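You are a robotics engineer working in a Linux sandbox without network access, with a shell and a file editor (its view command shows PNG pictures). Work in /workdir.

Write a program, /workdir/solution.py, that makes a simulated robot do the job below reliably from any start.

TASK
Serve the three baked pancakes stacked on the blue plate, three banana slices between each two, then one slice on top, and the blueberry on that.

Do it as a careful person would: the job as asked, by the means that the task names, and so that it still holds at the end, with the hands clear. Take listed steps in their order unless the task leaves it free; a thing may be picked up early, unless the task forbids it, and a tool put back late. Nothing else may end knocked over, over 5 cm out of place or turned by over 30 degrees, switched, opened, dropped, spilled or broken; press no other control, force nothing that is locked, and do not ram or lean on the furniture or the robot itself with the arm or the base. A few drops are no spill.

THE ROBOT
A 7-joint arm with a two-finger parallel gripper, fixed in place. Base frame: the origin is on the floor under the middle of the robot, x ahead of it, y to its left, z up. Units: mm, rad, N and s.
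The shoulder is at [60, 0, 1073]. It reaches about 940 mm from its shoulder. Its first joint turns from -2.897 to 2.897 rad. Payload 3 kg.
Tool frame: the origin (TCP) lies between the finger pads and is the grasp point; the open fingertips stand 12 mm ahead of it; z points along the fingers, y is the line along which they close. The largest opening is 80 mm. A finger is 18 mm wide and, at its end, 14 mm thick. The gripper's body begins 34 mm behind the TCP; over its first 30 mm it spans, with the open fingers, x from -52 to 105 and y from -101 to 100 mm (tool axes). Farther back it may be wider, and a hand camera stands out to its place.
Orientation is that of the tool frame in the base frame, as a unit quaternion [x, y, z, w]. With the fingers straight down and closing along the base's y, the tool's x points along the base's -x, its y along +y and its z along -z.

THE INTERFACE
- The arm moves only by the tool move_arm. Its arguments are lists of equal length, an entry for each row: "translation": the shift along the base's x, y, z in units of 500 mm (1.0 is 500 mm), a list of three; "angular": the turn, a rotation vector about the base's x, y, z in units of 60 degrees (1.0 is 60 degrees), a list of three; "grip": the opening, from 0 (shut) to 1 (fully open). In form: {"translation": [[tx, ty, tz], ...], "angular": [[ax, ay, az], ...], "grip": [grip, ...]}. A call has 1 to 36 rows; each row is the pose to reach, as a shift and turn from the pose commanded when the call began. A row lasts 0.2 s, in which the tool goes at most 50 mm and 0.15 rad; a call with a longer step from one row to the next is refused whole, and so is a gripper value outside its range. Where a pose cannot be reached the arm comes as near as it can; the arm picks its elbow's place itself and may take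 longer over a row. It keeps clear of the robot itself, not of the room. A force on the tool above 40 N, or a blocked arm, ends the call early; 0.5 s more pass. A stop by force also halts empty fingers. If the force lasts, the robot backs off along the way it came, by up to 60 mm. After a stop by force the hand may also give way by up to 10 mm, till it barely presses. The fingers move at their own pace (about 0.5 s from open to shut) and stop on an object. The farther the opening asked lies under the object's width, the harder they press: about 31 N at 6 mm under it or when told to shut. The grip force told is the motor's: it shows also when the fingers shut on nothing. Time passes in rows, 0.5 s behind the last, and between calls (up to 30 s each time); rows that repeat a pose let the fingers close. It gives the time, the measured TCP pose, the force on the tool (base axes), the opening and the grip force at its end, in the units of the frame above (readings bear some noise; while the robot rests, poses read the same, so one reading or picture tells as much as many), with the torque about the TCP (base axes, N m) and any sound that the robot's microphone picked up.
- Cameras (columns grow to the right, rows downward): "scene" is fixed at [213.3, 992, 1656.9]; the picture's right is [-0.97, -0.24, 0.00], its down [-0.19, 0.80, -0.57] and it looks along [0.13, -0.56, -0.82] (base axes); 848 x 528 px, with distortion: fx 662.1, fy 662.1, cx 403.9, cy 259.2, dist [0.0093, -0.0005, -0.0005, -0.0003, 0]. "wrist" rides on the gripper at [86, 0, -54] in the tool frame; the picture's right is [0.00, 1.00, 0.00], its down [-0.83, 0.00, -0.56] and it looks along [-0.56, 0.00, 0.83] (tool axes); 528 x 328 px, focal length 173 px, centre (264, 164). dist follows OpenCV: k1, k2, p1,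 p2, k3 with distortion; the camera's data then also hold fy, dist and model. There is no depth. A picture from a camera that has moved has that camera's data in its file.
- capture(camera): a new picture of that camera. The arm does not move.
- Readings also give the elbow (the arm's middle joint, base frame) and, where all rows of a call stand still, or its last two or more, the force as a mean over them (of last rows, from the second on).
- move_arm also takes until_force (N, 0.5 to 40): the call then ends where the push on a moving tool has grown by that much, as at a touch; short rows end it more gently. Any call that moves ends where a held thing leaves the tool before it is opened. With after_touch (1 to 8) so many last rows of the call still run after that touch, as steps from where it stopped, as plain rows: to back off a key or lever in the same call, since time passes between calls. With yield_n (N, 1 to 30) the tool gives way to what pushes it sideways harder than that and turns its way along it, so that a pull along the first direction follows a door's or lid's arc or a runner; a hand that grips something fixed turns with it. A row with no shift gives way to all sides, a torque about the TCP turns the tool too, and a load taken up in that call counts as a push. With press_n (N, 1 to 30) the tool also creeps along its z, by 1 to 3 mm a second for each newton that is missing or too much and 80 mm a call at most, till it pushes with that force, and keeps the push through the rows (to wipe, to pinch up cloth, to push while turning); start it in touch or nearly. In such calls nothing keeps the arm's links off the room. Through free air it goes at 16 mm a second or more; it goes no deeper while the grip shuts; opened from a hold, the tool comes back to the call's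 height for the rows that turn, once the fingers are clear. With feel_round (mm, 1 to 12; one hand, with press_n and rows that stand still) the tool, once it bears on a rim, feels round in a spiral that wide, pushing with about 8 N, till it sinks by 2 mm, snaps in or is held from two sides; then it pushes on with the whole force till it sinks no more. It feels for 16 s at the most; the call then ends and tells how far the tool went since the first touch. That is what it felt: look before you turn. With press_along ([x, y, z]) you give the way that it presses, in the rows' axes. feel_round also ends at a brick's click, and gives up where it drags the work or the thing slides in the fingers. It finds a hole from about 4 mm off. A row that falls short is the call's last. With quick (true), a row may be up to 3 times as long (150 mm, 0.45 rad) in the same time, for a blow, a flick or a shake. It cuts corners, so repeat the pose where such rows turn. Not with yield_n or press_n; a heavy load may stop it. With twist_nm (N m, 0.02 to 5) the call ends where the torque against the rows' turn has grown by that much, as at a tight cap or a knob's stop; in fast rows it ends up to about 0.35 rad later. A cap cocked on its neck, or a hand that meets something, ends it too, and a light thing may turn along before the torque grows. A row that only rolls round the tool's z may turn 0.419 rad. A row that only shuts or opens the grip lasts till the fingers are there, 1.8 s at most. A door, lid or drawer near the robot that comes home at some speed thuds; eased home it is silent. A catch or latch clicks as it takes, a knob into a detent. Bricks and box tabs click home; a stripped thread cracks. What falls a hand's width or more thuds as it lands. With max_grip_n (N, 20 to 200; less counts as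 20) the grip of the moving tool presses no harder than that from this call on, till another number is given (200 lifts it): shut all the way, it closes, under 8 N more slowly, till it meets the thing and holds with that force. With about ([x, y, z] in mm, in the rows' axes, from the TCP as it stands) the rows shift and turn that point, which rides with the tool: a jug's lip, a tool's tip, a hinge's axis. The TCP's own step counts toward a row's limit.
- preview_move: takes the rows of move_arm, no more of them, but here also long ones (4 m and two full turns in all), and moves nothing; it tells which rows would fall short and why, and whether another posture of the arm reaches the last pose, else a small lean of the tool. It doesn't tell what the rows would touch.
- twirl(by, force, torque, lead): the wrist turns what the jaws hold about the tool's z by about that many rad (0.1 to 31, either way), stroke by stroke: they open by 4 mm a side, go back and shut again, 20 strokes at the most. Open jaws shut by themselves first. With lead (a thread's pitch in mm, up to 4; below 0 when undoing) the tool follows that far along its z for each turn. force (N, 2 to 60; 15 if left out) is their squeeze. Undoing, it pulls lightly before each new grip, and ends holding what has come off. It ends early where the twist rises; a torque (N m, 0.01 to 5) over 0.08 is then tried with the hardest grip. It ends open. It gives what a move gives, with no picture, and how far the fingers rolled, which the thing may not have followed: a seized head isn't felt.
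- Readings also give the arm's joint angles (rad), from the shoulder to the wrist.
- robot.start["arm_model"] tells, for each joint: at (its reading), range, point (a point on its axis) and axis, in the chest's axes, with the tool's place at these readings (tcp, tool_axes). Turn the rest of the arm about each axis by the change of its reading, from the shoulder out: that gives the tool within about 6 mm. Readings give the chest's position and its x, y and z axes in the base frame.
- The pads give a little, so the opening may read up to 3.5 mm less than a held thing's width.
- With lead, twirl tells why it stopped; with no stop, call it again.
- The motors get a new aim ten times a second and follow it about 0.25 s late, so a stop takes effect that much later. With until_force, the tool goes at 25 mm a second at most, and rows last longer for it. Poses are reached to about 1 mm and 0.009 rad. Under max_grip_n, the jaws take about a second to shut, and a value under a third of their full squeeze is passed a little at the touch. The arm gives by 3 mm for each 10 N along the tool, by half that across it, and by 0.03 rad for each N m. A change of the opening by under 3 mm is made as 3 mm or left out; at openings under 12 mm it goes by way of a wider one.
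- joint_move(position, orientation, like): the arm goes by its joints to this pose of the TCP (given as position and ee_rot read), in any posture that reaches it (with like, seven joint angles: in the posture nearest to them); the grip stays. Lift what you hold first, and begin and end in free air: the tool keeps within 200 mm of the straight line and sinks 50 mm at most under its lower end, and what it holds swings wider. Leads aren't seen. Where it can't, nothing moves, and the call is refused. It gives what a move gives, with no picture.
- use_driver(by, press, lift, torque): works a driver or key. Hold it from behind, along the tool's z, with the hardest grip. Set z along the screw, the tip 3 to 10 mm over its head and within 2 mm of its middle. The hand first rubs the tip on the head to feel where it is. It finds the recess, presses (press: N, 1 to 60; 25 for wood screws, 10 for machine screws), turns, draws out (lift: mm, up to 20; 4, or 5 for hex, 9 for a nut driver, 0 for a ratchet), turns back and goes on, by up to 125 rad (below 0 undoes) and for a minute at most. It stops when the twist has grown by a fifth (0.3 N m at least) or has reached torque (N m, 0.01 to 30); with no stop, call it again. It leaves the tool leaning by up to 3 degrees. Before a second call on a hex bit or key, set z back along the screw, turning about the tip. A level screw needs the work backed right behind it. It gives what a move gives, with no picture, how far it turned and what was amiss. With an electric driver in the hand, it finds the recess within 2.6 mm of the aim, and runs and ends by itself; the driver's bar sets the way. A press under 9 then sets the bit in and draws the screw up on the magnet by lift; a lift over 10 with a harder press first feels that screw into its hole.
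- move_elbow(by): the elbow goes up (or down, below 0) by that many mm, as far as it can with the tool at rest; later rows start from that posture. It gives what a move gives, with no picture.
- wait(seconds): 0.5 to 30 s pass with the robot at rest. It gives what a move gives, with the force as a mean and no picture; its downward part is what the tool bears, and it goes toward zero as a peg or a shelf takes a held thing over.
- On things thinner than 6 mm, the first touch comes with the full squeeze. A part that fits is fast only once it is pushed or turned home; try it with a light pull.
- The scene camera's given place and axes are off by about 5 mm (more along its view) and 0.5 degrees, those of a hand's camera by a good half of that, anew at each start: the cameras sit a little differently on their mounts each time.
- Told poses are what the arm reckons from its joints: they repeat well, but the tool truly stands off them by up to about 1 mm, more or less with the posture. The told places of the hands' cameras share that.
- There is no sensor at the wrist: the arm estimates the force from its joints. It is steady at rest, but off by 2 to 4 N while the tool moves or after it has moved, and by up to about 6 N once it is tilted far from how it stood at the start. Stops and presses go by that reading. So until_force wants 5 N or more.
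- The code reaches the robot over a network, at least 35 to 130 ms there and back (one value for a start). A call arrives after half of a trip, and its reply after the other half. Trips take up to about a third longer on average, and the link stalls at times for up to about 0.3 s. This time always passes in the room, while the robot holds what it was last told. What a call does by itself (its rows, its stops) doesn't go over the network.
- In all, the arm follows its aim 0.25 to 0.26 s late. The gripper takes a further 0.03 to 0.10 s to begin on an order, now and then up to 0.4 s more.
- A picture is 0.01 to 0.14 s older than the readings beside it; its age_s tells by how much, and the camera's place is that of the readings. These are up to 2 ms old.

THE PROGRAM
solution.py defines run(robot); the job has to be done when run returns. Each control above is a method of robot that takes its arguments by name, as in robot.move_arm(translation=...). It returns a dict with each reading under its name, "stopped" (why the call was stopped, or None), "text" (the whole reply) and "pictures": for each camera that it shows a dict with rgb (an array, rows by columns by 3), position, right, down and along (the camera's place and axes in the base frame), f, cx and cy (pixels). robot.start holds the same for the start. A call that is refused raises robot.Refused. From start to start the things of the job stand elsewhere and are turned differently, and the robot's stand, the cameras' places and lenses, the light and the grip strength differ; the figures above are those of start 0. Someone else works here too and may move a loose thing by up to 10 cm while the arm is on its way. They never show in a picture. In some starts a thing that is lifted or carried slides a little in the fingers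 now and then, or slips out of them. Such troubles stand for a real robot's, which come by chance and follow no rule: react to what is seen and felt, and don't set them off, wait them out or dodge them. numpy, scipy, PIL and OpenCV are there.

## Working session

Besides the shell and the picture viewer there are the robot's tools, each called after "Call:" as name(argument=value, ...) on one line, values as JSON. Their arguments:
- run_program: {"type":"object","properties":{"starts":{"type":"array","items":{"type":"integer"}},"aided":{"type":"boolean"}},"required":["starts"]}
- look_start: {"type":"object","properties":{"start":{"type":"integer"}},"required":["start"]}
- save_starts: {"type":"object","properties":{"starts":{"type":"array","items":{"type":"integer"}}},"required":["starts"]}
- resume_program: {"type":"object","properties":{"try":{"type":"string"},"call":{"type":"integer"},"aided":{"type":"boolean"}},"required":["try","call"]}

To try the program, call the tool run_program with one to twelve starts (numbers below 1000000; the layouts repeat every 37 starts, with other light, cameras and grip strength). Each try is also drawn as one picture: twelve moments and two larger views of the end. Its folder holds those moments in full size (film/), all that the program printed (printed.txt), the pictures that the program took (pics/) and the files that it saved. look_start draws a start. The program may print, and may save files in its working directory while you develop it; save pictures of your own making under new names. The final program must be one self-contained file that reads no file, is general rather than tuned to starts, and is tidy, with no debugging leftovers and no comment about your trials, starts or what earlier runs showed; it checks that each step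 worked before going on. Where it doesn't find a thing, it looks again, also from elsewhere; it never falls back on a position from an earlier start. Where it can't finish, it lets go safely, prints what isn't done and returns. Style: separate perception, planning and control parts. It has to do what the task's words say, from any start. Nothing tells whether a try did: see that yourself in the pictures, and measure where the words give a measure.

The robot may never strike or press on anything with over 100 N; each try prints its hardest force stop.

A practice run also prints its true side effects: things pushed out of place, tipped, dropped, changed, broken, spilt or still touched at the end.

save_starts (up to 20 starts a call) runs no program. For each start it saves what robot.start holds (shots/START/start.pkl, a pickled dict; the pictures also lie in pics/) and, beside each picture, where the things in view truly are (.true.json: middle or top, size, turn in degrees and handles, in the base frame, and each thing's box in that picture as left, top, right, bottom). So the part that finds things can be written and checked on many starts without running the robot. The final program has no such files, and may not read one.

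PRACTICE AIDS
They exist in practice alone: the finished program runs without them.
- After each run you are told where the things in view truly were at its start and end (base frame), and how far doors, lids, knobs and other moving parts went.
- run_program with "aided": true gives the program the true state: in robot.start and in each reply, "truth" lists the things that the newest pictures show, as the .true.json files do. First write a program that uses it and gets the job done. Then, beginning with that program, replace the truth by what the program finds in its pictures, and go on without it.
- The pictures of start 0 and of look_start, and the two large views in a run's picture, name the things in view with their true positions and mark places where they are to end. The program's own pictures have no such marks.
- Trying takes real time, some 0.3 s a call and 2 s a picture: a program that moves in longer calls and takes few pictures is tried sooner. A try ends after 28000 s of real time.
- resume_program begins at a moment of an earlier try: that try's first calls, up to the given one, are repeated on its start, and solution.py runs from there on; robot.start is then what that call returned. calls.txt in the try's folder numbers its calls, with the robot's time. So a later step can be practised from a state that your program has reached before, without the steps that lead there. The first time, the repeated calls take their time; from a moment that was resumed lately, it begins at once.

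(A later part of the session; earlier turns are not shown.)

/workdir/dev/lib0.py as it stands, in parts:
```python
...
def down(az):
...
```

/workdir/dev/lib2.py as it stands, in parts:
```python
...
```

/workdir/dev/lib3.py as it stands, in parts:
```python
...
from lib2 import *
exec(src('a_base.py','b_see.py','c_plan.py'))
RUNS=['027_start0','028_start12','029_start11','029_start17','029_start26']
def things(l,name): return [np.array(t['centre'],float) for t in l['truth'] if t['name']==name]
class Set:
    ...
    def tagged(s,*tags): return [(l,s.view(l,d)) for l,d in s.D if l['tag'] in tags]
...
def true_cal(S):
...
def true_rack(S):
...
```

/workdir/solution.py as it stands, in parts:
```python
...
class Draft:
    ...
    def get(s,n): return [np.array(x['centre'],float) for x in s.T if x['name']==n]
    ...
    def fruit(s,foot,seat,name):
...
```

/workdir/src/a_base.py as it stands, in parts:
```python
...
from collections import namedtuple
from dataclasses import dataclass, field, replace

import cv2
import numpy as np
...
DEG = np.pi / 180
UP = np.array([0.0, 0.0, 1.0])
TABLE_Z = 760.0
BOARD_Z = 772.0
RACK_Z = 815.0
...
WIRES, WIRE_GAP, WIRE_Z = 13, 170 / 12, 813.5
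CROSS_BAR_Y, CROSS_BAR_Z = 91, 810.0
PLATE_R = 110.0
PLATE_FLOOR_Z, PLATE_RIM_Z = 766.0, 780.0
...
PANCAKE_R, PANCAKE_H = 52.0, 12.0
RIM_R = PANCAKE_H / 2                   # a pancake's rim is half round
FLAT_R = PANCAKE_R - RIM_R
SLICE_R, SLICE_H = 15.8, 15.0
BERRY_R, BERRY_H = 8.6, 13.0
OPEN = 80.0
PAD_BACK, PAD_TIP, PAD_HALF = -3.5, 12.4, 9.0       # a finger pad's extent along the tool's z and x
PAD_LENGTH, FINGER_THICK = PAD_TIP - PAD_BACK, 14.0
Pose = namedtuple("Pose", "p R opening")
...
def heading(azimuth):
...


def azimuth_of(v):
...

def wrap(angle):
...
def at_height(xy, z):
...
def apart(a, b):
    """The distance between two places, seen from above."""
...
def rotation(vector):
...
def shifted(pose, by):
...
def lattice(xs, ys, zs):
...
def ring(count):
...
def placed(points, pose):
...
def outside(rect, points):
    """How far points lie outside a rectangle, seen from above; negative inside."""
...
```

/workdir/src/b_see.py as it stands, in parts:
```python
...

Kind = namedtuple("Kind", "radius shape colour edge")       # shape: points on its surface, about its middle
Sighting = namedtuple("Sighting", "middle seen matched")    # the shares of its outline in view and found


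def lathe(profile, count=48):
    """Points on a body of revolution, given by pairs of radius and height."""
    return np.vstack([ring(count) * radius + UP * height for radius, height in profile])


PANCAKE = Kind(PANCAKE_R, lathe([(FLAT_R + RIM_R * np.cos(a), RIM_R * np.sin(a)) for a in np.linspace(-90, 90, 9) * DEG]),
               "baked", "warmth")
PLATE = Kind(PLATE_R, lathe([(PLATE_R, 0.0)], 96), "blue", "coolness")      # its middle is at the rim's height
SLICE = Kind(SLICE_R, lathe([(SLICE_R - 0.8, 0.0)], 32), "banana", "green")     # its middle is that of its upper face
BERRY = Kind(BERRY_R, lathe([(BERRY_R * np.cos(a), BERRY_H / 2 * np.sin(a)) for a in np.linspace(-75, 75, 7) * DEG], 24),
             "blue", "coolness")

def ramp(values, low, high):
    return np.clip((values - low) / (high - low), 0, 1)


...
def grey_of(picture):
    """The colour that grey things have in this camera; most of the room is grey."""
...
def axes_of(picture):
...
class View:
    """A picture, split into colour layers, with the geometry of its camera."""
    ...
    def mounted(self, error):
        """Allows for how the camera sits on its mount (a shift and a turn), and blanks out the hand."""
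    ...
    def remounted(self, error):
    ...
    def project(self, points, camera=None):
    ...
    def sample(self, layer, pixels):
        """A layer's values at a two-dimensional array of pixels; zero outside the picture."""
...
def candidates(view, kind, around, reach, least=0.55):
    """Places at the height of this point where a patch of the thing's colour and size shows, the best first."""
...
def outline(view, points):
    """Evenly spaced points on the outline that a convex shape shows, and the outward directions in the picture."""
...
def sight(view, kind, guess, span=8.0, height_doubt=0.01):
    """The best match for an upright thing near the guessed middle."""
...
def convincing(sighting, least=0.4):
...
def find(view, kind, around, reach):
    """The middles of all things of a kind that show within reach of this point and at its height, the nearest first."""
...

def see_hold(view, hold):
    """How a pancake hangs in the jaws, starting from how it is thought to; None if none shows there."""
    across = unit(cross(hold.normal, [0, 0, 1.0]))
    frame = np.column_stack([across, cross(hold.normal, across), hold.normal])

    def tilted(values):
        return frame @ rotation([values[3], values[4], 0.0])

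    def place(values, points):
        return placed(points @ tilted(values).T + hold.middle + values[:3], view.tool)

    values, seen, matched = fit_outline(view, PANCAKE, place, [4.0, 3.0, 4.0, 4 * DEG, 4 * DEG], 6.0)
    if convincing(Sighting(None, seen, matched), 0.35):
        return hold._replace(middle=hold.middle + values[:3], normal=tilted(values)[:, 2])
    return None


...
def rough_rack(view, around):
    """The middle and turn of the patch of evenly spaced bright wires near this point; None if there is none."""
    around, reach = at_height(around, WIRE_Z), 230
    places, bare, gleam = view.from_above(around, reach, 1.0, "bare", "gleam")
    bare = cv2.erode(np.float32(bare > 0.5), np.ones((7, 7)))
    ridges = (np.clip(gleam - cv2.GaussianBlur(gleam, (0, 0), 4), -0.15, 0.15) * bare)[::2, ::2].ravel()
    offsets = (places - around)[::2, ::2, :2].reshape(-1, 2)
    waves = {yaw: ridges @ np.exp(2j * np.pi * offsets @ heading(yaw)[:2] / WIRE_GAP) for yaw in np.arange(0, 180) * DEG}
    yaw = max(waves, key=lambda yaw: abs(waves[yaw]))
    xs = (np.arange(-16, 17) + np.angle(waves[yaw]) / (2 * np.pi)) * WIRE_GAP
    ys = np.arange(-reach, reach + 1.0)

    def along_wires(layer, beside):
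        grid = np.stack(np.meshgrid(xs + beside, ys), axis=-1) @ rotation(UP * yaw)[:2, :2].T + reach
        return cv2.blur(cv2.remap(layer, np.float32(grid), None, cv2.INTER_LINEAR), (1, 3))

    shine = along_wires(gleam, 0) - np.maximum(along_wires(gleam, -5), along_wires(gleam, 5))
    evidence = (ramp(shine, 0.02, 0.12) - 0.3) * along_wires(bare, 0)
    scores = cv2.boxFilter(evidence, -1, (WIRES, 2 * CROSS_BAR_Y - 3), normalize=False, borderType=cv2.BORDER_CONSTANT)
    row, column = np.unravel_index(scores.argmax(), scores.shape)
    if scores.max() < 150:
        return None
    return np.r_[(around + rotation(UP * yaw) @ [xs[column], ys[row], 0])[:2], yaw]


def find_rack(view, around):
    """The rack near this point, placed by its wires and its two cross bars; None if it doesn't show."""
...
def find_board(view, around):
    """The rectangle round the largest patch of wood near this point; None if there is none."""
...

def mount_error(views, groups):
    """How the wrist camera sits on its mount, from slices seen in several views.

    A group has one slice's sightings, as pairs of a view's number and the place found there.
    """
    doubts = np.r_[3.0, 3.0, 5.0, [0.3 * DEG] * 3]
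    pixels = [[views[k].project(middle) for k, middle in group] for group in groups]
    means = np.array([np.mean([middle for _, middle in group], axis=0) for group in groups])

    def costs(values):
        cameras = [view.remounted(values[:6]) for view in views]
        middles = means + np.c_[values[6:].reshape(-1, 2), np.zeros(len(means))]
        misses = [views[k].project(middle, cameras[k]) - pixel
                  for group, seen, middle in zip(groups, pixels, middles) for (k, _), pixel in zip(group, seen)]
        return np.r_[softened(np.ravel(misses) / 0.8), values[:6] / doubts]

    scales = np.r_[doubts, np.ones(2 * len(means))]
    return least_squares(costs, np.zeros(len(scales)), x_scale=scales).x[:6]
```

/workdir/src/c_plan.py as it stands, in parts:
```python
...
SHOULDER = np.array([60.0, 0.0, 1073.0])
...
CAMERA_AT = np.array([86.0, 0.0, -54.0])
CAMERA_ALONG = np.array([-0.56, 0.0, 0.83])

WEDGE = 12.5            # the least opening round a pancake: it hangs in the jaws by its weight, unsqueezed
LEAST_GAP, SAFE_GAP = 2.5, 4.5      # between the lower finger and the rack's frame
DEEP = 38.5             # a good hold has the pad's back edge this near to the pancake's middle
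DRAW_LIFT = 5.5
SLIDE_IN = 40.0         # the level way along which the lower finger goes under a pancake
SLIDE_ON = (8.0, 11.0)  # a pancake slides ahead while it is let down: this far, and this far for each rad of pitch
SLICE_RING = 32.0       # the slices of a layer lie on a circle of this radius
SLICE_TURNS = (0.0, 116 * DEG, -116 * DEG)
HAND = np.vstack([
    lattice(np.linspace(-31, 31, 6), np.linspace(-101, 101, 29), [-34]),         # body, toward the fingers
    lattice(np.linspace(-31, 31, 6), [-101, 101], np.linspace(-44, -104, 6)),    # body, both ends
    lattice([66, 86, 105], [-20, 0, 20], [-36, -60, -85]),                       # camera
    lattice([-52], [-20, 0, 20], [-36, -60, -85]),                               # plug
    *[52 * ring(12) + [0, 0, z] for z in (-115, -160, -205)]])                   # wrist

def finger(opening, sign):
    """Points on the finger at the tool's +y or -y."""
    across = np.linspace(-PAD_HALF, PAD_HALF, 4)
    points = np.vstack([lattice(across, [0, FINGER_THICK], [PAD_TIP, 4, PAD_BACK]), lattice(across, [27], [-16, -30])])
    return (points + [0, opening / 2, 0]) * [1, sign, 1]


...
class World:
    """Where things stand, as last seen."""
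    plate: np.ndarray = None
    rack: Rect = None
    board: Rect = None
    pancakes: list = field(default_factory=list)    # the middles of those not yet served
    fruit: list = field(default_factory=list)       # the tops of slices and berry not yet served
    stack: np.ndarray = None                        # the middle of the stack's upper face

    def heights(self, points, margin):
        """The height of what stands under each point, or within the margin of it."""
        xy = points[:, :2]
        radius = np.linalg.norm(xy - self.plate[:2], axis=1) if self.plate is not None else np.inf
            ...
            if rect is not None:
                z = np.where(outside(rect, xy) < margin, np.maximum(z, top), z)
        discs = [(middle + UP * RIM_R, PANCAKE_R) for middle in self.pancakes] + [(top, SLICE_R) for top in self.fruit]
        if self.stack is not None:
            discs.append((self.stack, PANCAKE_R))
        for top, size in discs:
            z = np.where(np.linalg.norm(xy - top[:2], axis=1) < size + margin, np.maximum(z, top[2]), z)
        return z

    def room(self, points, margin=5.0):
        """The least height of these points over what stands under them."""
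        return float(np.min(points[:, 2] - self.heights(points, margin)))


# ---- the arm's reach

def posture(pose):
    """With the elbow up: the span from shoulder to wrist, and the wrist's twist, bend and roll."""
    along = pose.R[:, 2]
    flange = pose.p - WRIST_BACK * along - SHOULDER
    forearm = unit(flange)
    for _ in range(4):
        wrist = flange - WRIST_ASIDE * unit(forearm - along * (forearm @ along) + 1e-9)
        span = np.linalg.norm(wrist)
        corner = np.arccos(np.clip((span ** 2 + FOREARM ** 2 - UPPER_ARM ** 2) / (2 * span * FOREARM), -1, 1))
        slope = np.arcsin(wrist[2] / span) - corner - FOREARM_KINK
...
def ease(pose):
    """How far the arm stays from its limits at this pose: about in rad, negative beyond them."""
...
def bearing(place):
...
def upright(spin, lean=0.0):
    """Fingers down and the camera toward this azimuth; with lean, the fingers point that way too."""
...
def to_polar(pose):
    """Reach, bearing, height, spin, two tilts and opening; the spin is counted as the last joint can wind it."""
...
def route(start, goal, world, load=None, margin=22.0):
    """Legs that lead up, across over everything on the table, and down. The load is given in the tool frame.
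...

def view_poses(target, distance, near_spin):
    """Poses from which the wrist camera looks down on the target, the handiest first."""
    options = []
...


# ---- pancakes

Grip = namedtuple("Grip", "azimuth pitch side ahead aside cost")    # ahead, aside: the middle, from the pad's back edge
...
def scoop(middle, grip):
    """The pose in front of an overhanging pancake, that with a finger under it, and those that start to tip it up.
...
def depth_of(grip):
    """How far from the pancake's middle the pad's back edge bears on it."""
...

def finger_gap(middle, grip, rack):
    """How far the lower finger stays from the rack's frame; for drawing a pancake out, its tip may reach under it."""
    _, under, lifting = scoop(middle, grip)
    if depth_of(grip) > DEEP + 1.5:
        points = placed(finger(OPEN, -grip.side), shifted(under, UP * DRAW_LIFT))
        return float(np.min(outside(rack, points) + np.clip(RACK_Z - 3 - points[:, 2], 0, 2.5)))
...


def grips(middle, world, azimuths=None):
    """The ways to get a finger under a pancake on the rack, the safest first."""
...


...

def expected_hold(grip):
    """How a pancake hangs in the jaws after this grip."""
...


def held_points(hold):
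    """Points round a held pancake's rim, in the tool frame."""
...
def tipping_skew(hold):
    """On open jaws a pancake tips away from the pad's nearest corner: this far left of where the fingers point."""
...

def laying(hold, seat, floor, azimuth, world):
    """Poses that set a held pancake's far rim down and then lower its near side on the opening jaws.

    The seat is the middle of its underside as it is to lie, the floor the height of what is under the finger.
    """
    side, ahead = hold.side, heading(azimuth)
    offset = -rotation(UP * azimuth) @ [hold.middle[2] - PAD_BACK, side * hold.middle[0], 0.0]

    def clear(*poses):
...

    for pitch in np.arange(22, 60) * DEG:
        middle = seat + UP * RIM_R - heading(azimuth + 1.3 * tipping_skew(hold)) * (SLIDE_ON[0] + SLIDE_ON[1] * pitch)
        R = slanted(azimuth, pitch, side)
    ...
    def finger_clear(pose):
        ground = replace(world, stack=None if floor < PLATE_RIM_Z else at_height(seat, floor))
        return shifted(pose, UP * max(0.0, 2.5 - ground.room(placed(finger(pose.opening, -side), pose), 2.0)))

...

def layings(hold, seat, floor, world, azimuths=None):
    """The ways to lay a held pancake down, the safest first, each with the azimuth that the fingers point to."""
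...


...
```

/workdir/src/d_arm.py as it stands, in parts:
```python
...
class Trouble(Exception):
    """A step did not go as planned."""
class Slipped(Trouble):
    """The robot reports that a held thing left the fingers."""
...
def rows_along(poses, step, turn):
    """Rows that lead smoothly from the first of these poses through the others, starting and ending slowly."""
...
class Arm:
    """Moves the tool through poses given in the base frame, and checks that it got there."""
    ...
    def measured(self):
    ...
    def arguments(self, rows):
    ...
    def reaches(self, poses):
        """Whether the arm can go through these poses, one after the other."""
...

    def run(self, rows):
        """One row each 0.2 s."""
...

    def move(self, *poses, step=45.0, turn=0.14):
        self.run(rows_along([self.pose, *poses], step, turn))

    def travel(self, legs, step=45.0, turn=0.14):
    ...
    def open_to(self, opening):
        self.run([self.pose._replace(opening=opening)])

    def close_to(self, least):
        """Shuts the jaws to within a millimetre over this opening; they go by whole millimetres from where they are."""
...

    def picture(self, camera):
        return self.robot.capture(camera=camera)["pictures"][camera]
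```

```bash
cd /workdir; sed -i 's/^CROSS_BAR_Y, CROSS_BAR_Z = 91, 810.0/CROSS_BAR_Y, CROSS_BAR_Z = 94, 809.5/' src/a_base.py; sed -i 's/(WIRES, 2 \* CROSS_BAR_Y - 3)/(WIRES, 2 * CROSS_BAR_Y - 7)/; s/if scores.max() < 150:/if scores.max() < 100:/' src/b_see.py
python - <<'E'
import sys; sys.path.insert(0,'/workdir/dev')
from lib3 import *
import time
ims=[]
for r in RUNS:
    S=true_cal(Set(r)); K=true_rack(S); out=[]
    T=[t for l,d in S.D for t in l['truth'] if t['name']=='pancake rack'][0]; K=K._replace(yaw=T['yaw']*DEG)
    for l,v in S.tagged('pancake','overview'):
        t=time.time(); R=find_rack(v,K.xy+[20,-30]); t=time.time()-t
        out.append(l['tag'][0]+('None' if R is None else '%s %.1f'%((rotation(-UP*K.yaw)@at_height(R.xy-K.xy-S.off[:2],0))[:2],wrap(2*(R.yaw-K.yaw))/2/DEG)))
    print(r,*out,'%.2fs'%t)
    for tag,name,kind,dz in (('front','baked pancake',PANCAKE,0),('under','baked pancake',PANCAKE,0),('drawn','baked pancake',PANCAKE,0),('above','blue plate',PLATE,9),('held banana slice','blue plate',PLATE,9),
       ('over banana slice','banana slice',SLICE,7.5),('at banana slice','banana slice',SLICE,7.5),('put banana slice','banana slice',SLICE,7.5),('over blueberry','blueberry',BERRY,.5),('at blueberry','blueberry',BERRY,.5),('put blueberry','blueberry',BERRY,.5)):
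        out=[]
        for l,v in S.tagged(tag)[tag.startswith('held')::1+tag.startswith('held')]:
            T=things(l,name)
            if not T: out.append('-'); continue
            t=min(T,key=lambda t:np.linalg.norm(t-v.tool.p-v.tool.R[:,2]*(40 if kind is PANCAKE else 10)))+UP*dz+S.off
            if kind is SLICE and t[2]<790: t[2]=787
            s=sight(v,kind,t+[1.5,-1.5,0],5)
            out.append('%.1f%s(%d/%d)'%(apart(s.middle,t),'' if convincing(s) else '!',s.matched*100,s.seen*100))
        print('    %-6s'%tag[:12],*out)
E
```

```text
027_start0 oNone p[-1.7 -0.5] -0.4 p[-1.2  1.9] -0.2 p[-0.8  0.7] 0.2 0.41s
    front  0.8(100/100) 1.0(100/100) 1.0(100/100)
    under  1.0(84/84) 0.4(85/85) 0.2(84/84)
    drawn  0.6(85/84) 1.4(85/85) 0.3(85/85)
    above  1.5!(31/36) 1.5!(33/39) 1.2!(36/40)
    held banana  0.1(87/87) 1.2(87/87) 1.8!(36/41) 0.3(80/86) 0.9(81/87) 1.3(46/51) 0.4(78/86)
    over banana  0.5(97/100) 0.6(93/100) 1.7(95/100) 0.1(100/100) 0.8(100/100) 0.7(97/100) 0.2(100/100)
    at banana sl 0.4(93/100) 0.5(98/100) 1.0(83/100) 0.3(93/100) 1.5(86/96) 0.7(91/100) 0.7!(69/100)
    put banana s 0.8(89/100) 1.0(91/100) 0.6(80/100) 0.3(84/100) 0.9(80/100) 0.5(86/100) 1.2(97/100)
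    over blueber 0.8(91/100)
    at blueberry 1.2(94/100)
    put blueberr 0.2(96/100)
028_start12 oNone p[0.2 0.3] -0.2 p[0.2 1.3] 0.0 p[-0.   0.8] -0.2 0.31s
    front  1.0(100/100) 0.5(100/100) 0.7(100/100)
    under  1.0(85/86) 1.8(59/58) 1.5(59/57)
    drawn  0.6(92/92) 0.9(92/91) 0.5(89/89)
    above  0.6(43/47) 1.2(57/64) 1.6(40/46)
    held banana  0.7(85/85) 0.8(87/87) 1.0(46/50) 0.6(84/84) 0.7(80/86) 0.5(59/63) 0.6(80/89)
    over banana  1.6(100/100) 0.4(94/100) 0.2(92/100) 0.7(97/100) 0.2(94/100) 0.4(94/100) 0.3(92/100)
    at banana sl 0.5(86/100) 0.6(92/100) 1.0(86/100) 0.6(76/100) 1.2(88/100) 0.6(78/100) 0.8(94/100)
    put banana s 0.4(90/100) 0.9(90/100) 0.7(92/100) 0.6(85/100) 0.6(87/100) 0.8(92/100) 0.3(90/100)
    over blueber 0.2(91/100)
    at blueberry 0.1(87/100)
    put blueberr 0.2(91/100)
029_start11 o[-0.1 -0.1] 0.0 p[-0.3 -0.1] 0.8 p[-0.9  1.8] 0.0 p[0.3 1.8] 0.4 0.38s
    front  1.6(99/100) 2.2(100/100) 0.6(99/100)
    under  1.5(86/90) 1.4(84/84) 0.7(84/84)
    drawn  0.7(86/90) 0.8(83/85) 0.6(84/83) 1.3(86/85) 0.4(85/84)
    above  1.2!(31/35) 0.3(59/65) 0.2(48/56)
    held banana  0.9(85/87) 1.5(85/86) 1.2(43/47) 1.2(82/88) 1.2(81/87) 0.2(50/55) 0.7(82/92)
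    over banana  0.4(100/100) 0.6(100/100) 0.3(97/100) 0.4(100/100) 0.5(97/100) 0.4(97/100) 0.3(97/100)
    at banana sl 0.7(92/100) 1.1(96/100) 0.4(96/100) 1.3(96/100) 0.3(96/100) 0.6(96/100) 1.0(98/100)
    put banana s 0.3(95/100) 0.7(100/100) 0.5(95/100) 0.2(90/100) 0.6(86/100) 0.4(95/100) 0.6(84/100)
    over blueber 0.6(100/100)
    at blueberry 0.8(83/100)
    put blueberr 0.2(100/100)
029_start17 oNone p[0.1 0.2] 0.2 p[-0.2  1.2] -0.2 p[0.5 0.7] 0.0 0.32s
    front  0.8(100/100) 0.1(100/100) 1.1(100/100)
    under  0.2(85/86) 0.8(72/71) 0.5(72/71)
    drawn  0.9(86/86) 1.3(73/74) 0.8(74/72)
    above  0.9(58/62) 0.8!(23/30) 1.2!(25/30)
    held banana  1.2(61/60) 0.4(47/50) 1.0(84/84) 0.8(81/86) 1.2(80/86) 0.1(53/58) 0.8(83/82)
    over banana  0.2(90/100) 0.4(100/100) 0.1(95/100) 0.2(97/100) 0.2(100/100) 0.3(97/100) 0.1(97/100)
    at banana sl 0.7(89/100) 0.3(89/94) 0.9(89/100) 0.1(89/100) 0.2(90/100) 0.6(96/100) 1.6(88/100)
    put banana s 0.4(90/100) 1.0(83/100) 0.3(90/100) 0.5(93/100) 0.5(97/100) 0.7(93/100) 0.8(88/100)
    over blueber 0.3(100/100)
    at blueberry 0.2(100/100)
    put blueberr 0.4(87/100)
029_start26 oNone p[-0.2  0.5] 0.2 p[-0.5  2. ] 0.0 p[-0.1  1.4] 0.4 0.49s
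    front  1.3(100/100) 0.7(100/100) 1.2(100/100)
    under  0.5(84/87) 1.2(76/76) 1.0(79/79)
    drawn  0.4(85/88) 1.5(78/77) 0.6(80/80)
    above  0.6!(36/41) 0.1!(36/44) 0.3(40/48)
    held banana  1.3(86/86) 1.5(86/86) 0.4(43/47) 1.3(80/86) 1.2(81/86) 0.3(50/55) 0.8(76/84)
    over banana  0.9(95/100) 0.4(97/100) 0.4(97/100) 0.2(87/100) 0.5(100/100) 0.7(87/100) 1.4(90/100)
    at banana sl 0.3(92/100) 0.2(80/100) 0.6(91/100) 0.5(85/100) 0.9(93/100) 1.1(89/100) 0.8(94/100)
    put banana s 0.4(93/100) 0.6(97/100) 0.2(88/100) 0.6(88/100) 1.1(100/100) 0.2(93/100) 0.5(90/100)
    over blueber 0.6(100/100)
    at blueberry 1.1(94/100)
    put blueberr 0.3(96/100)
```

```bash
cd /workdir; python - <<'E'
c=open('src/c_plan.py').read()
def sub(a,b,n=1):
    global c
    assert c.count(a)>=1,a
    c=c.replace(a,b)
sub('''DEEP = 38.5             # a good hold has the pad's back edge this near to the pancake's middle
''','''DEPTHS = np.arange(33.5, 43.6, 1.0)     # how far from a pancake's middle the pad's back edge may bear on it
INSIDE_EDGE = 11.0      # a pancake is drawn out till its middle is this far inside the rack's edge
''')
sub('''SLIDE_ON = (8.0, 11.0)  # a pancake slides ahead while it is let down: this far, and this far for each rad of pitch
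''','')
sub('''    fruit: list = field(default_factory=list)       # the tops of slices and berry not yet served
    stack: np.ndarray = None                        # the middle of the stack's upper face
''','''    slices: list = field(default_factory=list)      # the tops of those not on the stack
    berry: np.ndarray = None
    stack: np.ndarray = None                        # the middle of the top pancake's upper face
    layer: list = field(default_factory=list)       # the tops of the slices on that face
''')
sub('''        discs = [(middle + UP * RIM_R, PANCAKE_R) for middle in self.pancakes] + [(top, SLICE_R) for top in self.fruit]
        if self.stack is not None:
            discs.append((self.stack, PANCAKE_R))
''','''        discs = [(middle + UP * RIM_R, PANCAKE_R) for middle in self.pancakes]
        discs += [(top, SLICE_R) for top in self.slices + self.layer]
        if self.stack is not None:
            discs.append((self.stack, PANCAKE_R))
        if self.berry is not None:
            discs.append((self.berry + UP * BERRY_H / 2, BERRY_R))
''')
sub('''        return float(np.min(points[:, 2] - self.heights(points, margin)))
''','''        return float(np.min(points[:, 2] - self.heights(points, margin)))

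    def without(self, place):
        """The same, less the pancake or piece of fruit at this place."""
        def others(things):
            return [thing for thing in things if np.linalg.norm(thing - place) > 9]

        berry = self.berry if self.berry is not None and others([self.berry]) else None
        return replace(self, pancakes=others(self.pancakes), slices=others(self.slices), layer=others(self.layer), berry=berry)

    def ground(self, place):
        """The height of the table, board or plate at this place."""
        return World(plate=self.plate, board=self.board).heights(place[None], 0.0)[0]
''')
i=c.index('def view_poses'); j=c.index('# ---- pancakes')
c=c[:i]+'''def view_poses(target, distance, near_spin, behind):
    """Poses from which the wrist camera looks down on the target, the handiest first.

    The camera stands so far behind the target that this shows clear of the fingers, and nearer the robot if it must.
    """
    options = []
    for spin, lean, nearer in product(bearing(target) + np.arange(110, 351, 30) * DEG, (30 * DEG, 18 * DEG), (0, 45, 90)):
        R = upright(spin, lean)
        camera = target + UP * distance - heading(spin) * behind - heading(bearing(target)) * nearer
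        pose = Pose(camera - R @ CAMERA_AT, R, OPEN)
        if ease(pose) > 0.05:
            options.append((abs(spin - near_spin) - 4 * min(ease(pose), 0.35) - lean + nearer / 30, pose))
    return best_first(options)


'''+c[j:]
sub('''def finger(opening, sign):''','''def best_first(options):
    """The choices from pairs of cost and choice, the cheapest first."""
    return [choice for _, choice in sorted(options, key=lambda option: option[0])]


def finger(opening, sign):''')
sub('''def finger_gap(middle, grip, rack):
    """How far the lower finger stays from the rack's frame; for drawing a pancake out, its tip may reach under it."""
    _, under, lifting = scoop(middle, grip)
    if depth_of(grip) > DEEP + 1.5:
''','''def shortfall(grip):
    """How much deeper the grip should be; the steeper it is, the farther the pancake slides before it is wedged."""
    return depth_of(grip) - np.interp(grip.pitch / DEG, [27, 39], [37.5, 33.5])


def finger_gap(middle, grip, rack, to_draw):
    """How far the lower finger stays from the rack's frame; for drawing a pancake out, its tip may reach under it."""
    _, under, lifting = scoop(middle, grip)
    if to_draw:
''')
i=c.index('def grips('); j=c.index('def expected_hold')
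c=c[:i]+'''def grips(middle, world, azimuths=None, to_draw=True):
    """The ways to get a finger under a pancake on the rack, the safest first."""
    sites = []
    for depth, aside in product(DEPTHS, np.arange(-36.0, 37, 3)):
        beside = max(0.0, abs(aside) - PAD_HALF)
        cost = 0.4 * depth + 0.8 * max(0.0, depth - 41.5) + beside / 3.5 + abs(aside) / 20
        sites.append((cost, np.sqrt(depth ** 2 - beside ** 2), aside))
    sites = np.array(sites)
    corners = lattice([0, PAD_LENGTH - 3], [-PAD_HALF, 0, PAD_HALF], [0]) - np.c_[sites[:, 1:], np.zeros(len(sites))][:, None]
    found = []
    for azimuth in bearing(middle) + np.r_[-110:-14:5, 15:111:5] * DEG if azimuths is None else azimuths:
        side = 1 if wrap(azimuth - bearing(middle)) > 0 else -1
        gaps = outside(world.rack, middle + corners @ rotation(UP * azimuth).T).min(axis=1)
        order = np.argsort(sites[:, 0] - 1.5 * np.minimum(gaps, SAFE_GAP + 0.5))
        for cost, ahead, aside in sites[order[gaps[order] > LEAST_GAP - 1][:14 if azimuths is None else 50]]:
            found.append(least_pitch(middle, Grip(azimuth, 0.0, side, ahead, aside, cost), world, to_draw))
    return sorted(filter(None, found), key=lambda grip: grip.cost)


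def least_pitch(middle, grip, world, to_draw):
    """The grip with the least pitch at which the hand clears everything, and its cost; None if there is none."""
    rest = replace(world.without(middle), rack=None)
    for pitch in np.arange(21, 44, 2) * DEG:
        grip = grip._replace(pitch=pitch)
        front, under, lifting = scoop(middle, grip)
        freedom = min(ease(front), ease(under), ease(lifting[-1]))
        if freedom < -0.25:
            return None
        slide = [shifted(front, (under.p - front.p) * t) for t in (0, 0.25, 0.5, 0.75, 1)]
        hand = np.vstack([placed(HAND, pose) for pose in slide + lifting[-1:]])
        lower = np.vstack([placed(finger(OPEN, -grip.side), pose) for pose in slide])
        if freedom > 0 and min(world.room(hand, 3.0), rest.room(lower)) > 4:
            gap = finger_gap(middle, grip, world.rack, to_draw)
            cost = grip.cost + pitch / (6 * DEG) - 1.5 * min(gap, SAFE_GAP) - 12 * min(freedom, 0.25)
            return grip._replace(cost=cost) if gap >= LEAST_GAP else None
    return None


def draw_way(middle, grip, rack):
    """How a pancake can be drawn farther over the rack's edge by the finger under it."""
    back = -heading(grip.azimuth + np.arctan2(grip.aside - np.clip(grip.aside, -PAD_HALF, PAD_HALF), grip.ahead))
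    return back * max([length for length in range(1, 19) if outside(rack, middle + back * length) < -INSIDE_EDGE], default=0)


'''+c[j:]
sub('''def laying(hold, seat, floor, azimuth, world):
    """Poses that set a held pancake's far rim down and then lower its near side on the opening jaws.

    The seat is the middle of its underside as it is to lie, the floor the height of what is under the finger.
    """
    side, ahead = hold.side, heading(azimuth)
''','''def slide_on(hold, pitch):
    """How far a pancake slides ahead, off the finger, while it is let down."""
    return 8 + 11 * pitch + 0.7 * (37 - np.hypot(hold.middle[0], hold.middle[2]))


def next_seat(world):
    """Where the middle of the next pancake's underside is to lie."""
    return at_height(world.plate, PLATE_FLOOR_Z) if world.stack is None else world.stack + UP * SLICE_H


def laying(hold, azimuth, world):
    """Poses that set a held pancake's far rim down and then lower its near side on the opening jaws."""
    side, ahead, seat = hold.side, heading(azimuth), next_seat(world)
    floor = PLATE_FLOOR_Z if world.stack is None else world.stack[2]
''')
sub("(SLIDE_ON[0] + SLIDE_ON[1] * pitch)","slide_on(hold, pitch)")
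sub('''        ground = replace(world, stack=None if floor < PLATE_RIM_Z else at_height(seat, floor))
''','''        ground = replace(world, layer=[])
''')
i=c.index('def layings(')
c=c[:i]+'''def lay_azimuths(hold, world):
    """The directions from which a pancake can be laid, the safest first; on slices, the finger needs a gap between two."""
    turn = bearing(world.plate)
    if world.layer:
        angles = np.sort([azimuth_of(top - world.stack) for top in world.layer])
        widths = np.diff(np.r_[angles, angles[0] + 2 * np.pi])
        trials = [(abs(off) / (8 * DEG) - 4 * width, angle + width / 2 + np.pi - tipping_skew(hold) / 2 + off)
                  for angle, width in zip(angles, widths) for off in np.arange(-10, 11, 5) * DEG]
    else:
        trials = [(0.0, turn + hold.side * off) for off in np.arange(20, 111, 10) * DEG]
    options = []
    for cost, azimuth in trials:
        plan = laying(hold, azimuth, world) if 0 < hold.side * wrap(azimuth - turn) < 140 * DEG else None
        if plan is not None:
            freedom = min(ease(pose) for pose in (shifted(plan.above, UP * 60), plan.above, plan.lowering[-1], plan.leaving[-1]))
            steepness = -plan.touch.R[2, 2] - plan.lowering[-1].R[2, 2]
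            if freedom > 0:
                options.append((cost + 4 * steepness - min(freedom, 0.6), azimuth))
    return best_first(options)


# ---- fruit

def slice_seats(hold, world):
    """Where the three slices go on the top pancake, counted from its middle, so that one held like this can follow."""
    azimuths = lay_azimuths(hold, replace(world, layer=[])) or [bearing(world.plate) + hold.side * 70 * DEG]
    return [heading(azimuths[0] + tipping_skew(hold) / 2 + turn) * SLICE_RING for turn in SLICE_TURNS]


def fruit_pose(foot, lean, spin, opening):
    """The pose with the pads on either side of a piece of fruit whose underside has its middle at the foot."""
    R = upright(spin, lean)
    pad_middle = (PAD_TIP + PAD_BACK) / 2
    height = 2.0 + PAD_HALF * np.sin(lean) + (PAD_TIP - pad_middle) * np.cos(lean)
    return Pose(foot + UP * height - R[:, 2] * pad_middle, R, opening)


def fruit_grip(foot, seat, opening, world):
    """The tool's lean, and its spins for taking a piece of fruit and for setting it down; None if the hand has no room."""
    def best_spin(place, lean):
        options = [(np.inf, None)]
        for turn in np.arange(-235, 6, 15) * DEG:
            pose = fruit_pose(place, lean, bearing(place) + turn, opening)
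            fingers = placed(np.vstack([finger(opening, 1), finger(opening, -1)]), pose)
            if ease(pose) > 0.02 and world.room(placed(HAND, pose)) > 4 and world.room(fingers, 2.0) > -1.0:
                options.append((0.02 * abs(turn + 25 * DEG) + 0.1 * lean - min(ease(pose), 0.3), bearing(place) + turn))
        return min(options, key=lambda option: option[0])

    options = []
    for lean in np.arange(0, 41, 4) * DEG:
        (take_cost, take), (put_cost, put) = best_spin(foot, lean), best_spin(seat, lean)
        if take is not None and put is not None:
            options.append((take_cost + put_cost, (lean, take, put)))
    return best_first(options)[0] if options else None
'''
sub("CAMERA_ALONG = np.array([-0.56, 0.0, 0.83])\n","")
open('src/c_plan.py','w').write(c)

c=open('src/a_base.py').read()
sub("from dataclasses import dataclass, field, replace\n","from dataclasses import dataclass, field, replace\nfrom itertools import product\n")
open('src/a_base.py','w').write(c)

c=open('src/b_see.py').read()
sub('''Kind = namedtuple("Kind", "radius shape colour edge")       # shape: points on its surface, about its middle
''','''# A kind of thing: its middle lies so high over its underside; its shape is points on its surface, about that middle;
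# one colour layer shows where it is, and another falls off at its outline.
Kind = namedtuple("Kind", "name radius height shape colour edge")
''')
i=c.index('PANCAKE = Kind'); j=c.index('def ramp')
c=c[:i]+'''def rounded(flat, across, upright, count):
    """Points on a round thing whose rim is half an ellipse."""
    return lathe([(flat + across * np.cos(a), upright * np.sin(a)) for a in np.linspace(-80, 80, 9) * DEG], count)


PANCAKE = Kind("pancake", PANCAKE_R, RIM_R, rounded(FLAT_R, RIM_R, RIM_R, 48), "baked", "warmth")
PLATE = Kind("plate", PLATE_R, PLATE_RIM_Z - 1 - TABLE_Z, ring(96) * PLATE_R, "blue", "coolness")
SLICE = Kind("slice", SLICE_R, SLICE_H, ring(32) * (SLICE_R - 0.8), "banana", "green")
BERRY = Kind("berry", BERRY_R, BERRY_H / 2, rounded(0.0, BERRY_R, BERRY_H / 2, 24), "blue", "coolness")


'''+c[j:]
i=c.index('def lathe'); j=c.index('def rounded')
c=c[:i]+c[j:]
sub('''    return lathe([(flat + across * np.cos(a), upright * np.sin(a)) for a in np.linspace(-80, 80, 9) * DEG], count)''',
'''    return np.vstack([ring(count) * (flat + across * np.cos(a)) + UP * upright * np.sin(a) for a in np.linspace(-80, 80, 9) * DEG])''')
sub("def rounded(flat, across, upright, count)","def rounded(flat, across, tall, count)"); sub("UP * upright * np.sin(a)","UP * tall * np.sin(a)")
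sub('''def see_hold(view, hold):
    """How a pancake hangs in the jaws, starting from how it is thought to; None if none shows there."""
''','''def find_loose(view, kind, around, reach, ground):
    """Like find, for pieces of fruit that lie at whatever height ground(place) gives."""
    found = []
    for guess in candidates(view, kind, at_height(around, BOARD_Z + kind.height), reach):
        for _ in range(2):
            guess = view.position + (guess - view.position) * (
                (view.position[2] - ground(guess) - kind.height) / (view.position[2] - guess[2]))
        sighting = sight(view, kind, guess, 5.0)
        if convincing(sighting):
            found.append(sighting.middle)
    return found


def see_hold(view, hold):
    """How a pancake hangs in the jaws, starting from how it is thought to; None if none shows there."""
''')
sub('''    if convincing(Sighting(None, seen, matched), 0.35):
        return hold._replace(middle=hold.middle + values[:3], normal=tilted(values)[:, 2])
    return None
''','''    spine = placed(hold.middle + ring(48) @ frame.T * 0.8 * PANCAKE_R, view.tool)
    if np.mean(view.sample("baked", view.project(spine[None]))) < 0.8 or matched < 0.25:
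        return None
    return hold._replace(middle=hold.middle + values[:3], normal=tilted(values)[:, 2]) if matched > 0.5 * seen else hold
''')
sub('''    """How the wrist camera sits on its mount, from slices seen in several views.

    A group has one slice's sightings, as pairs of a view's number and the place found there.
    """
''','''    """How the wrist camera sits on its mount, from the slices found in several views; None if these don't agree."""
    groups = []
    for k, middles in enumerate(found):
        for middle in middles:
            group = next((group for group in groups if apart(group[0][1], middle) < 25), None)
            groups.append([(k, middle)]) if group is None else group.append((k, middle))
    groups = [group for group in groups if len(group) == len(views)]
    if len(groups) < 4:
        return None
''')
sub("def mount_error(views, groups):","def mount_error(views, found):")
sub('''            group = next((group for group in groups if apart(group[0][1], middle) < 25), None)
            groups.append([(k, middle)]) if group is None else group.append((k, middle))
    groups = [group for group in groups if len(group) == len(views)]
''','''XX''')
sub('''    groups = []
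    for k, middles in enumerate(found):
        for middle in middles:
XX''','''    groups = [[middle for middles in found for middle in middles if apart(middle, first) < 25] for first in found[0]]
    groups = [group for group in groups if len(group) == len(views)]
''')
i=c.index("    doubts = np.r_[3.0, 3.0, 5.0")
c=c[:i]+'''    doubts = np.r_[3.0, 3.0, 5.0, [0.3 * DEG] * 3]
    pixels = np.array([view.project(middles) for view, middles in zip(views, np.swapaxes(groups, 0, 1))])
    means = np.mean(groups, axis=1)

    def misses(values):
        middles = means + np.c_[values[6:].reshape(-1, 2), np.zeros(len(means))]
        return np.ravel([view.project(middles, view.remounted(values[:6])) for view in views] - pixels)

    scales = np.r_[doubts, np.ones(2 * len(means))]
    values = least_squares(lambda values: np.r_[misses(values) / 0.6, values[:6] / doubts], 0 * scales, x_scale=scales).x
    return values[:6] if np.std(misses(values)) < 0.8 and np.all(np.abs(values[:6]) < 5 * doubts) else None
'''
open('src/b_see.py','w').write(c)

c=open('src/d_arm.py').read()
i=c.index('    def run(self'); j=c.index('    def move(self')
c=c[:i]+'''    def run(self, rows, releasing=False):
        """One row each 0.2 s. While the jaws are meant to release a thing, its leaving them is no trouble."""
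        while rows:
            part = rows[:self.MOST_ROWS]
            self.reading = self.robot.move_arm(**self.arguments(part))
            stop = self.reading["stopped"]
            if not stop and not any(key.startswith("out of reach") for key in self.reading):
                self.pose, rows = part[-1], rows[len(part):]
                continue
            now = self.measured()
            done = int(np.argmin([np.linalg.norm(row.p - now.p) + abs(row.opening - now.opening) for row in part]))
            self.pose = now._replace(opening=part[done].opening)
            if not stop or "left the tool" not in stop:
                raise Trouble(stop or "a pose was out of reach")
            if not releasing:
                raise Slipped(stop)
            rows = rows[min(done + 1, len(part)):] or rows[-1:]

'''+c[j:]
sub('''        self.run([self.pose._replace(opening=opening)])''','''        self.run([self.pose._replace(opening=opening)], releasing=True)''')
sub('''    def move(self, *poses, step=45.0, turn=0.14):
        self.run(rows_along([self.pose, *poses], step, turn))
''','''    def move(self, *poses, step=45.0, releasing=False):
        self.run(rows_along([self.pose, *poses], step, 0.14), releasing)
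''')
i=c.index('    def picture(self')
c=c[:i].rstrip('\n')+'''


class Cameras:
    """Takes pictures and makes views of them."""

    def __init__(self, arm):
        self.arm = arm
        pictures, tool = arm.reading["pictures"], arm.measured()
        self.greys = {camera: grey_of(picture) for camera, picture in pictures.items()}
        self.offset = tool.R.T @ (pictures["wrist"]["position"] - tool.p)
        self.axes = tool.R.T @ axes_of(pictures["wrist"])
        self.mount_error = np.zeros(6)

    def picture(self, camera):
        return self.arm.robot.capture(camera=camera)["pictures"][camera]

    def scene(self):
        return View(self.picture("scene"), self.greys["scene"])

    def wrist(self):
        picture = self.picture("wrist")
        R = axes_of(picture) @ self.axes.T
        tool = Pose(picture["position"] - R @ self.offset, R, self.arm.reading["gripper_width"])
        return View(picture, self.greys["wrist"], tool).mounted(self.mount_error)
'''
open('src/d_arm.py','w').write(c)
E
cat > src/e_job.py <<'E'


# ======================================================================================
# The job
# ======================================================================================

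PANCAKES = 3
MOST_TROUBLES = 14
WORK_AREA, WORK_REACH = np.array([400.0, 450.0, TABLE_Z]), 620.0
LOOKOUTS = [at_height(SHOULDER + 620 * heading(turn * DEG), TABLE_Z) for turn in (50, 15, 85)]
FRUIT_OPENINGS = {"slice": (42.0, 30.0), "berry": (30.0, 15.0)}     # round the piece, and holding it


class Observer:
    """Looks at the table and keeps the world up to date."""

    def __init__(self, arm):
        self.arm, self.cameras, self.world = arm, Cameras(arm), World()
        self.served = 0

    def look_down(self, target, distance, behind=0.0, spin=None):
        spin = to_polar(self.arm.pose)[3] if spin is None else bearing(target) + spin
        for pose in view_poses(target, distance, spin, behind)[:16]:
            legs = route(self.arm.pose, pose, self.world)
            if self.arm.reaches(sum(legs, [])):
                self.arm.travel(legs)
                return self.cameras.wrist()
        raise Trouble("the camera can't be brought over the place")

    def wide_views(self):
        """Views of the whole table: from the fixed camera, then also from the hand at several places."""
        yield self.cameras.scene()
        for lookout in LOOKOUTS:
            yield self.look_down(lookout, 340, 60)
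            yield self.cameras.scene()

    def roughly(self, kind, height, least=1, wanted=lambda place: True):
        """Where at least so many things of a kind show anywhere on the table."""
        for view in self.wide_views():
            places = list(filter(wanted, candidates(view, kind, at_height(WORK_AREA, height + kind.height), WORK_REACH)))
            if len(places) >= least:
                return places
        raise Trouble(f"no {kind.name} found")

    def expect(self, kind, middle, tolerance, view=None):
        """The middle of a thing as the wrist camera sees it now; it has to be about where it is thought to be."""
        sighting = sight(view or self.cameras.wrist(), kind, middle, max(tolerance + 1, 5))
        if not convincing(sighting, 0.15 if kind is PLATE else 0.35) or apart(sighting.middle, middle) > tolerance:
            raise Trouble(f"the {kind.name} is not where it was expected")
        return sighting.middle

    def off_stack(self, place):
        return self.world.stack is None or apart(place, self.world.stack) > PANCAKE_R + 10

    def survey(self):
        """Finds the plate and the fruit, and from the fruit how the wrist camera sits on its mount."""
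        self.world.plate = self.roughly(PLATE, TABLE_Z)[0]
        around = np.median(self.roughly(SLICE, BOARD_Z, 3), axis=0)
        views = [self.look_down(around, 170, 50, spin * DEG) for spin in (130, 240, 340)]
        error = mount_error(views, [find(view, SLICE, around, 170) for view in views])
        if error is None:
            raise Trouble("the views of the slices don't agree")
        self.cameras.mount_error = error
        self.note_fruit(self.look_down(around, 200, 50), around)

    def note_fruit(self, view, around, reach=190):
        """Takes the loose fruit within reach of a place to be what this view shows there."""
        world = self.world
        if world.board is None or outside(world.board, around) < 0:
            world.board = find_board(view, around) or world.board
        slices, berries = ([middle for middle in find_loose(view, kind, around, reach, world.ground) if self.off_stack(middle)]
                           for kind in (SLICE, BERRY))
        world.slices = slices + [top for top in world.slices if apart(top, around) > reach - 20
                                 and all(apart(top, other) > SLICE_R for other in slices)]
        if berries or (world.berry is not None and apart(world.berry, around) < reach - 20 and self.off_stack(world.berry)):
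            world.berry = berries[0] if berries else None

    def search_fruit(self, kind):
        """Looks all over the table for a loose piece of fruit."""
        def known():
            return self.world.slices if kind is SLICE else self.world.berry is not None

        self.look_for_fruit(at_height(self.world.board.xy, BOARD_Z) if self.world.board else WORK_AREA)
        for view in self.wide_views():
            for place in candidates(view, kind, at_height(WORK_AREA, TABLE_Z + kind.height), WORK_REACH, 0.4)[:4]:
                if not known() and self.off_stack(place) and apart(place, SHOULDER) < 900:
                    self.look_for_fruit(place)
            if known():
                return
        raise Trouble(f"no {kind.name} found")

    def look_for_fruit(self, around):
        self.note_fruit(self.look_down(at_height(around, BOARD_Z), 220, 50), around)

    def look_at_rack(self):
        """Finds the rack and the pancakes that are still on it."""
        world = self.world

        def unserved(place):
            return apart(place, world.plate) > PLATE_R

        for spin in (None, 330 * DEG, 150 * DEG, 240 * DEG):
            world.pancakes = world.pancakes or self.roughly(PANCAKE, RACK_Z, wanted=unserved)
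            around = np.mean(world.pancakes + ([at_height(world.rack.xy, RACK_Z)] if world.rack else []), axis=0)
            around = at_height(around, RACK_Z + RIM_R)
            view = self.look_down(around, 220, 30, spin)
            world.pancakes = list(filter(unserved, find(view, PANCAKE, around, 260)))
            rack = find_rack(view, around)
            world.rack = rack or world.rack
            if rack and len(world.pancakes) >= PANCAKES - self.served:
                if all(outside(rack, middle) < 0 and apart(middle, around) < 150 for middle in world.pancakes):
                    return
        if not world.rack or not world.pancakes:
            raise Trouble("the rack with the pancakes was not found")

    def move_plate(self, middle):
        """Takes note that the plate stands here, with all that is on it."""
        world = self.world
        shift = middle - world.plate
        world.plate, world.layer = middle, [top + shift for top in world.layer]
        world.stack = None if world.stack is None else world.stack + shift

    def look_at_plate(self):
        """A view from straight over the plate."""
        world = self.world
        for _ in range(4):
            top = next_seat(world)
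            view = self.look_down(top, 165)
            plates = find(view, PLATE, world.plate, 130)
            self.move_plate(plates[0] if plates else self.roughly(PLATE, TABLE_Z)[0])
            if plates and apart(next_seat(world), top) < 20:
                return view
        raise Trouble("the plate was not found")

    def look_at_stack(self):
        """Sees where the top pancake lies, and the fruit on and beside it."""
        world, view = self.world, self.look_at_plate()
        if self.served:
            middles = find(view, PANCAKE, world.stack - UP * RIM_R, 45)
            if not middles:
                raise Trouble("the top pancake doesn't lie flat on the stack")
            world.stack = middles[0] + UP * RIM_R
            world.layer = find(view, SLICE, world.stack + UP * SLICE_H, PANCAKE_R)
            self.note_fruit(view, world.plate, PLATE_R + 20)
        return view


class Server(Observer):
    """Builds the stack step by step; after a trouble it puts back what it holds, looks again and goes on."""

    def __init__(self, robot):
        super().__init__(Arm(robot))
        self.seats = None           # for the slices on the top pancake, counted from its middle
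        self.back_out = None        # how to get the hand empty and into free air from where it is
        self.lost_at = None         # where a piece of fruit was missed or lost
        self.crowned = False

    def go(self, goal, load=None, **pace):
        self.arm.travel(route(self.arm.pose, goal, self.world, load), **pace)

    def carry(self, goal, load, check, **pace):
        """Goes to the goal with a load; the check looks at the load on arrival, and whenever it seems to have slipped."""
        for _ in range(8):
            try:
                self.go(goal, load, **pace)
                return check(self.cameras.wrist())
            except Slipped:
                check(self.cameras.wrist())
        raise Trouble("the load keeps slipping")

    # ---- pancakes

    def next_pancake(self):
        """The pancake that is hardest to get, as the hand has most room while the plate is bare, and the ways to get it."""
        options = [(middle, grips(middle, self.world)) for middle in self.world.pancakes]
        options = [option for option in options if option[1]]
        if not options:
            raise Trouble("no pancake is within reach of a finger")
        return max(options, key=lambda option: option[1][0].cost)

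    def reachable_grip(self, middle, ways):
        tried = []
        for grip in ways:
            if grip.azimuth not in tried and len(tried) < 8:
                tried.append(grip.azimuth)
                front, under, lifting = scoop(middle, grip)
                if self.arm.reaches(sum(route(self.arm.pose, shifted(front, UP * 60), self.world), []) + [front, under, lifting[-1]]):
                    return grip
        return ways[0]

    def reach_under(self, middle, grip):
        """Slides a finger under a pancake's overhang and draws it out for a deep hold; gives where it is then, and the grip."""
        arm, world = self.arm, self.world
        front, under, _ = scoop(middle, grip)
        self.go(shifted(front, UP * 60))
        self.expect(PANCAKE, middle, 5)
        arm.move(front, step=25)
        self.expect(PANCAKE, middle, 4.5)
        self.back_out = lambda: arm.move(shifted(arm.pose, front.p - under.p), step=10)
        arm.move(under, step=10)
        before = self.expect(PANCAKE, middle, 4.5)
        for _ in range(3):
            way = draw_way(middle, grip, world.rack)
            if np.linalg.norm(way) > 2.5:
                start = arm.pose
                arm.travel([[shifted(start, by)] for by in (UP * DRAW_LIFT, UP * DRAW_LIFT + way, way)], step=4)
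                after = self.expect(PANCAKE, before + way / 2, np.linalg.norm(way) / 2 + 5)
                world.pancakes = world.without(middle).pancakes + [middle + after - before]
                middle, before = world.pancakes[-1], after
            deeper = grips(middle, world, [grip.azimuth], to_draw=False)
            if not deeper:
                break
            grip = deeper[0]
            arm.move(scoop(middle, grip).under, step=6)
            if shortfall(grip) < 1.5 or (shortfall(grip) < 4 and np.linalg.norm(draw_way(middle, grip, world.rack)) <= 2.5):
                return middle, grip
            before = self.expect(PANCAKE, middle, 5)
        raise Trouble("the finger doesn't get far enough under the pancake")

    def take_pancake(self, middle, grip):
        """Tips a pancake up on the finger under it, shuts the jaws round it and lifts it; gives the hold."""
        arm = self.arm
        front, under, lifting = scoop(middle, grip)
        rising = lifting + [lifting[-1]._replace(opening=opening) for opening in np.linspace(OPEN, 18, 15)]

        def let_down():
            arm.run(rising[::-1], releasing=True)
            arm.move(front, step=10)

        def put_back():
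            self.go(shifted(wedged, UP * 35), held_points(hold), step=30, turn=0.1)
            arm.move(wedged, step=8, releasing=True)
            let_down()

        arm.run(rising, releasing=True)
        self.back_out = let_down
        hold = see_hold(self.cameras.wrist(), expected_hold(grip))
        if hold is None or hold.middle[2] > 40:
            raise Trouble("the pancake doesn't lie deep enough between the jaws")
        arm.close_to(WEDGE)
        wedged, hold = arm.pose, hold._replace(opening=arm.pose.opening)
        self.back_out, self.world = put_back, self.world.without(middle)
        arm.move(shifted(wedged, UP * 35), step=10, releasing=True)
        return self.check_hold(self.cameras.wrist(), hold)

    def check_hold(self, view, hold):
        hold = see_hold(view, hold)
        if hold is None:
            self.back_out = None
            raise Trouble("the pancake is not in the jaws")
        return hold

    def follow_plate(self, view):
        """Whether the plate has been moved; if so, takes note of where it is now."""
        try:
            self.expect(PLATE, self.world.plate, 4, view)
            return False
        except Trouble:
            for other in (view, self.cameras.scene()):
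                for guess in candidates(other, PLATE, self.world.plate, 130, 0.35):
                    sighting = sight(view, PLATE, guess, 20)
                    if convincing(sighting, 0.2):
                        self.move_plate(sighting.middle)
                        return True
            raise

    def lay_pancake(self, hold):
        arm = self.arm
        for _ in range(4):
            azimuths = lay_azimuths(hold, self.world)
            if not azimuths:
                raise Trouble("the hand has no room to lay the pancake down")
            for height, pace in ((60, 30), (0, 15)):
                plan = laying(hold, azimuths[0], self.world)
                view, hold = self.carry(shifted(plan.above, UP * height), held_points(hold),
                                        lambda view: (view, self.check_hold(view, hold)), step=pace, turn=0.1)
                if self.follow_plate(view) or laying(hold, azimuths[0], self.world) is None:
                    break
            else:
                break
        else:
            raise Trouble("the plate doesn't stay in its place")
        plan = laying(hold, azimuths[0], self.world)
        arm.move(plan.above, step=10, releasing=True)
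        arm.move(plan.touch, step=5, releasing=True)
        self.back_out = lambda: arm.move(*plan.leaving, step=10, releasing=True)
        self.world.stack, self.world.layer = next_seat(self.world) + UP * PANCAKE_H, []
        self.served, self.seats = self.served + 1, None
        arm.run(plan.lowering, releasing=True)
        arm.run(plan.leaving[:-1], releasing=True)
        self.back_out = None
        arm.move(plan.leaving[-1], step=25, releasing=True)

    def serve_pancake(self):
        self.look_at_rack()
        middle, ways = self.next_pancake()
        self.lay_pancake(self.take_pancake(*self.reach_under(middle, self.reachable_grip(middle, ways))))

    # ---- fruit

    def move_fruit(self, kind, middle, seat):
        """Takes a piece of fruit and sets it down with its underside on the seat."""
        arm, rest = self.arm, self.world.without(middle)
        wide, shut = FRUIT_OPENINGS[kind.name]
        self.lost_at = middle
        grip = fruit_grip(middle - UP * kind.height, seat, wide, rest)
        if grip is None:
            raise Trouble(f"the hand has no room at the {kind.name}")
        lean, take_spin, put_spin = grip
        self.go(shifted(fruit_pose(middle - UP * kind.height, lean, take_spin, wide), UP * 60))
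        middle = self.expect(kind, middle, 6)
        take = fruit_pose(middle - UP * kind.height, lean, take_spin, wide)
        arm.move(shifted(take, UP * 22), step=25)
        self.expect(kind, middle, 3.5)
        arm.move(take, step=10)
        self.expect(kind, middle, 3.5)
        arm.close_to(shut)
        held = take.R.T @ (middle - take.p)
        load = held + ring(8) * kind.radius + [0, 0, kind.height]

        def set_down(pose):
            arm.move(shifted(pose, UP * 0.5)._replace(opening=arm.pose.opening), step=8, releasing=True)
            self.back_out = None
            arm.open_to(wide - 2)
            arm.move(shifted(arm.pose, UP * 30), step=20, releasing=True)

        def put_back():
            self.go(shifted(take, UP * 25)._replace(opening=arm.pose.opening), load)
            set_down(take)

        def check(view):
            sighting = sight(view, kind, placed(held, view.tool), 7.0)
            if not convincing(sighting._replace(seen=0.7 * sighting.seen), 0.3):
                self.back_out, self.lost_at = None, view.tool.p
                raise Trouble(f"the {kind.name} is not in the jaws")
            return view, sighting.middle - placed(held, view.tool)

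        self.back_out, self.world = put_back, rest
        self.carry(shifted(arm.pose, UP * 25), load, check, step=15)
        put = fruit_pose(seat, lean, put_spin, arm.pose.opening)
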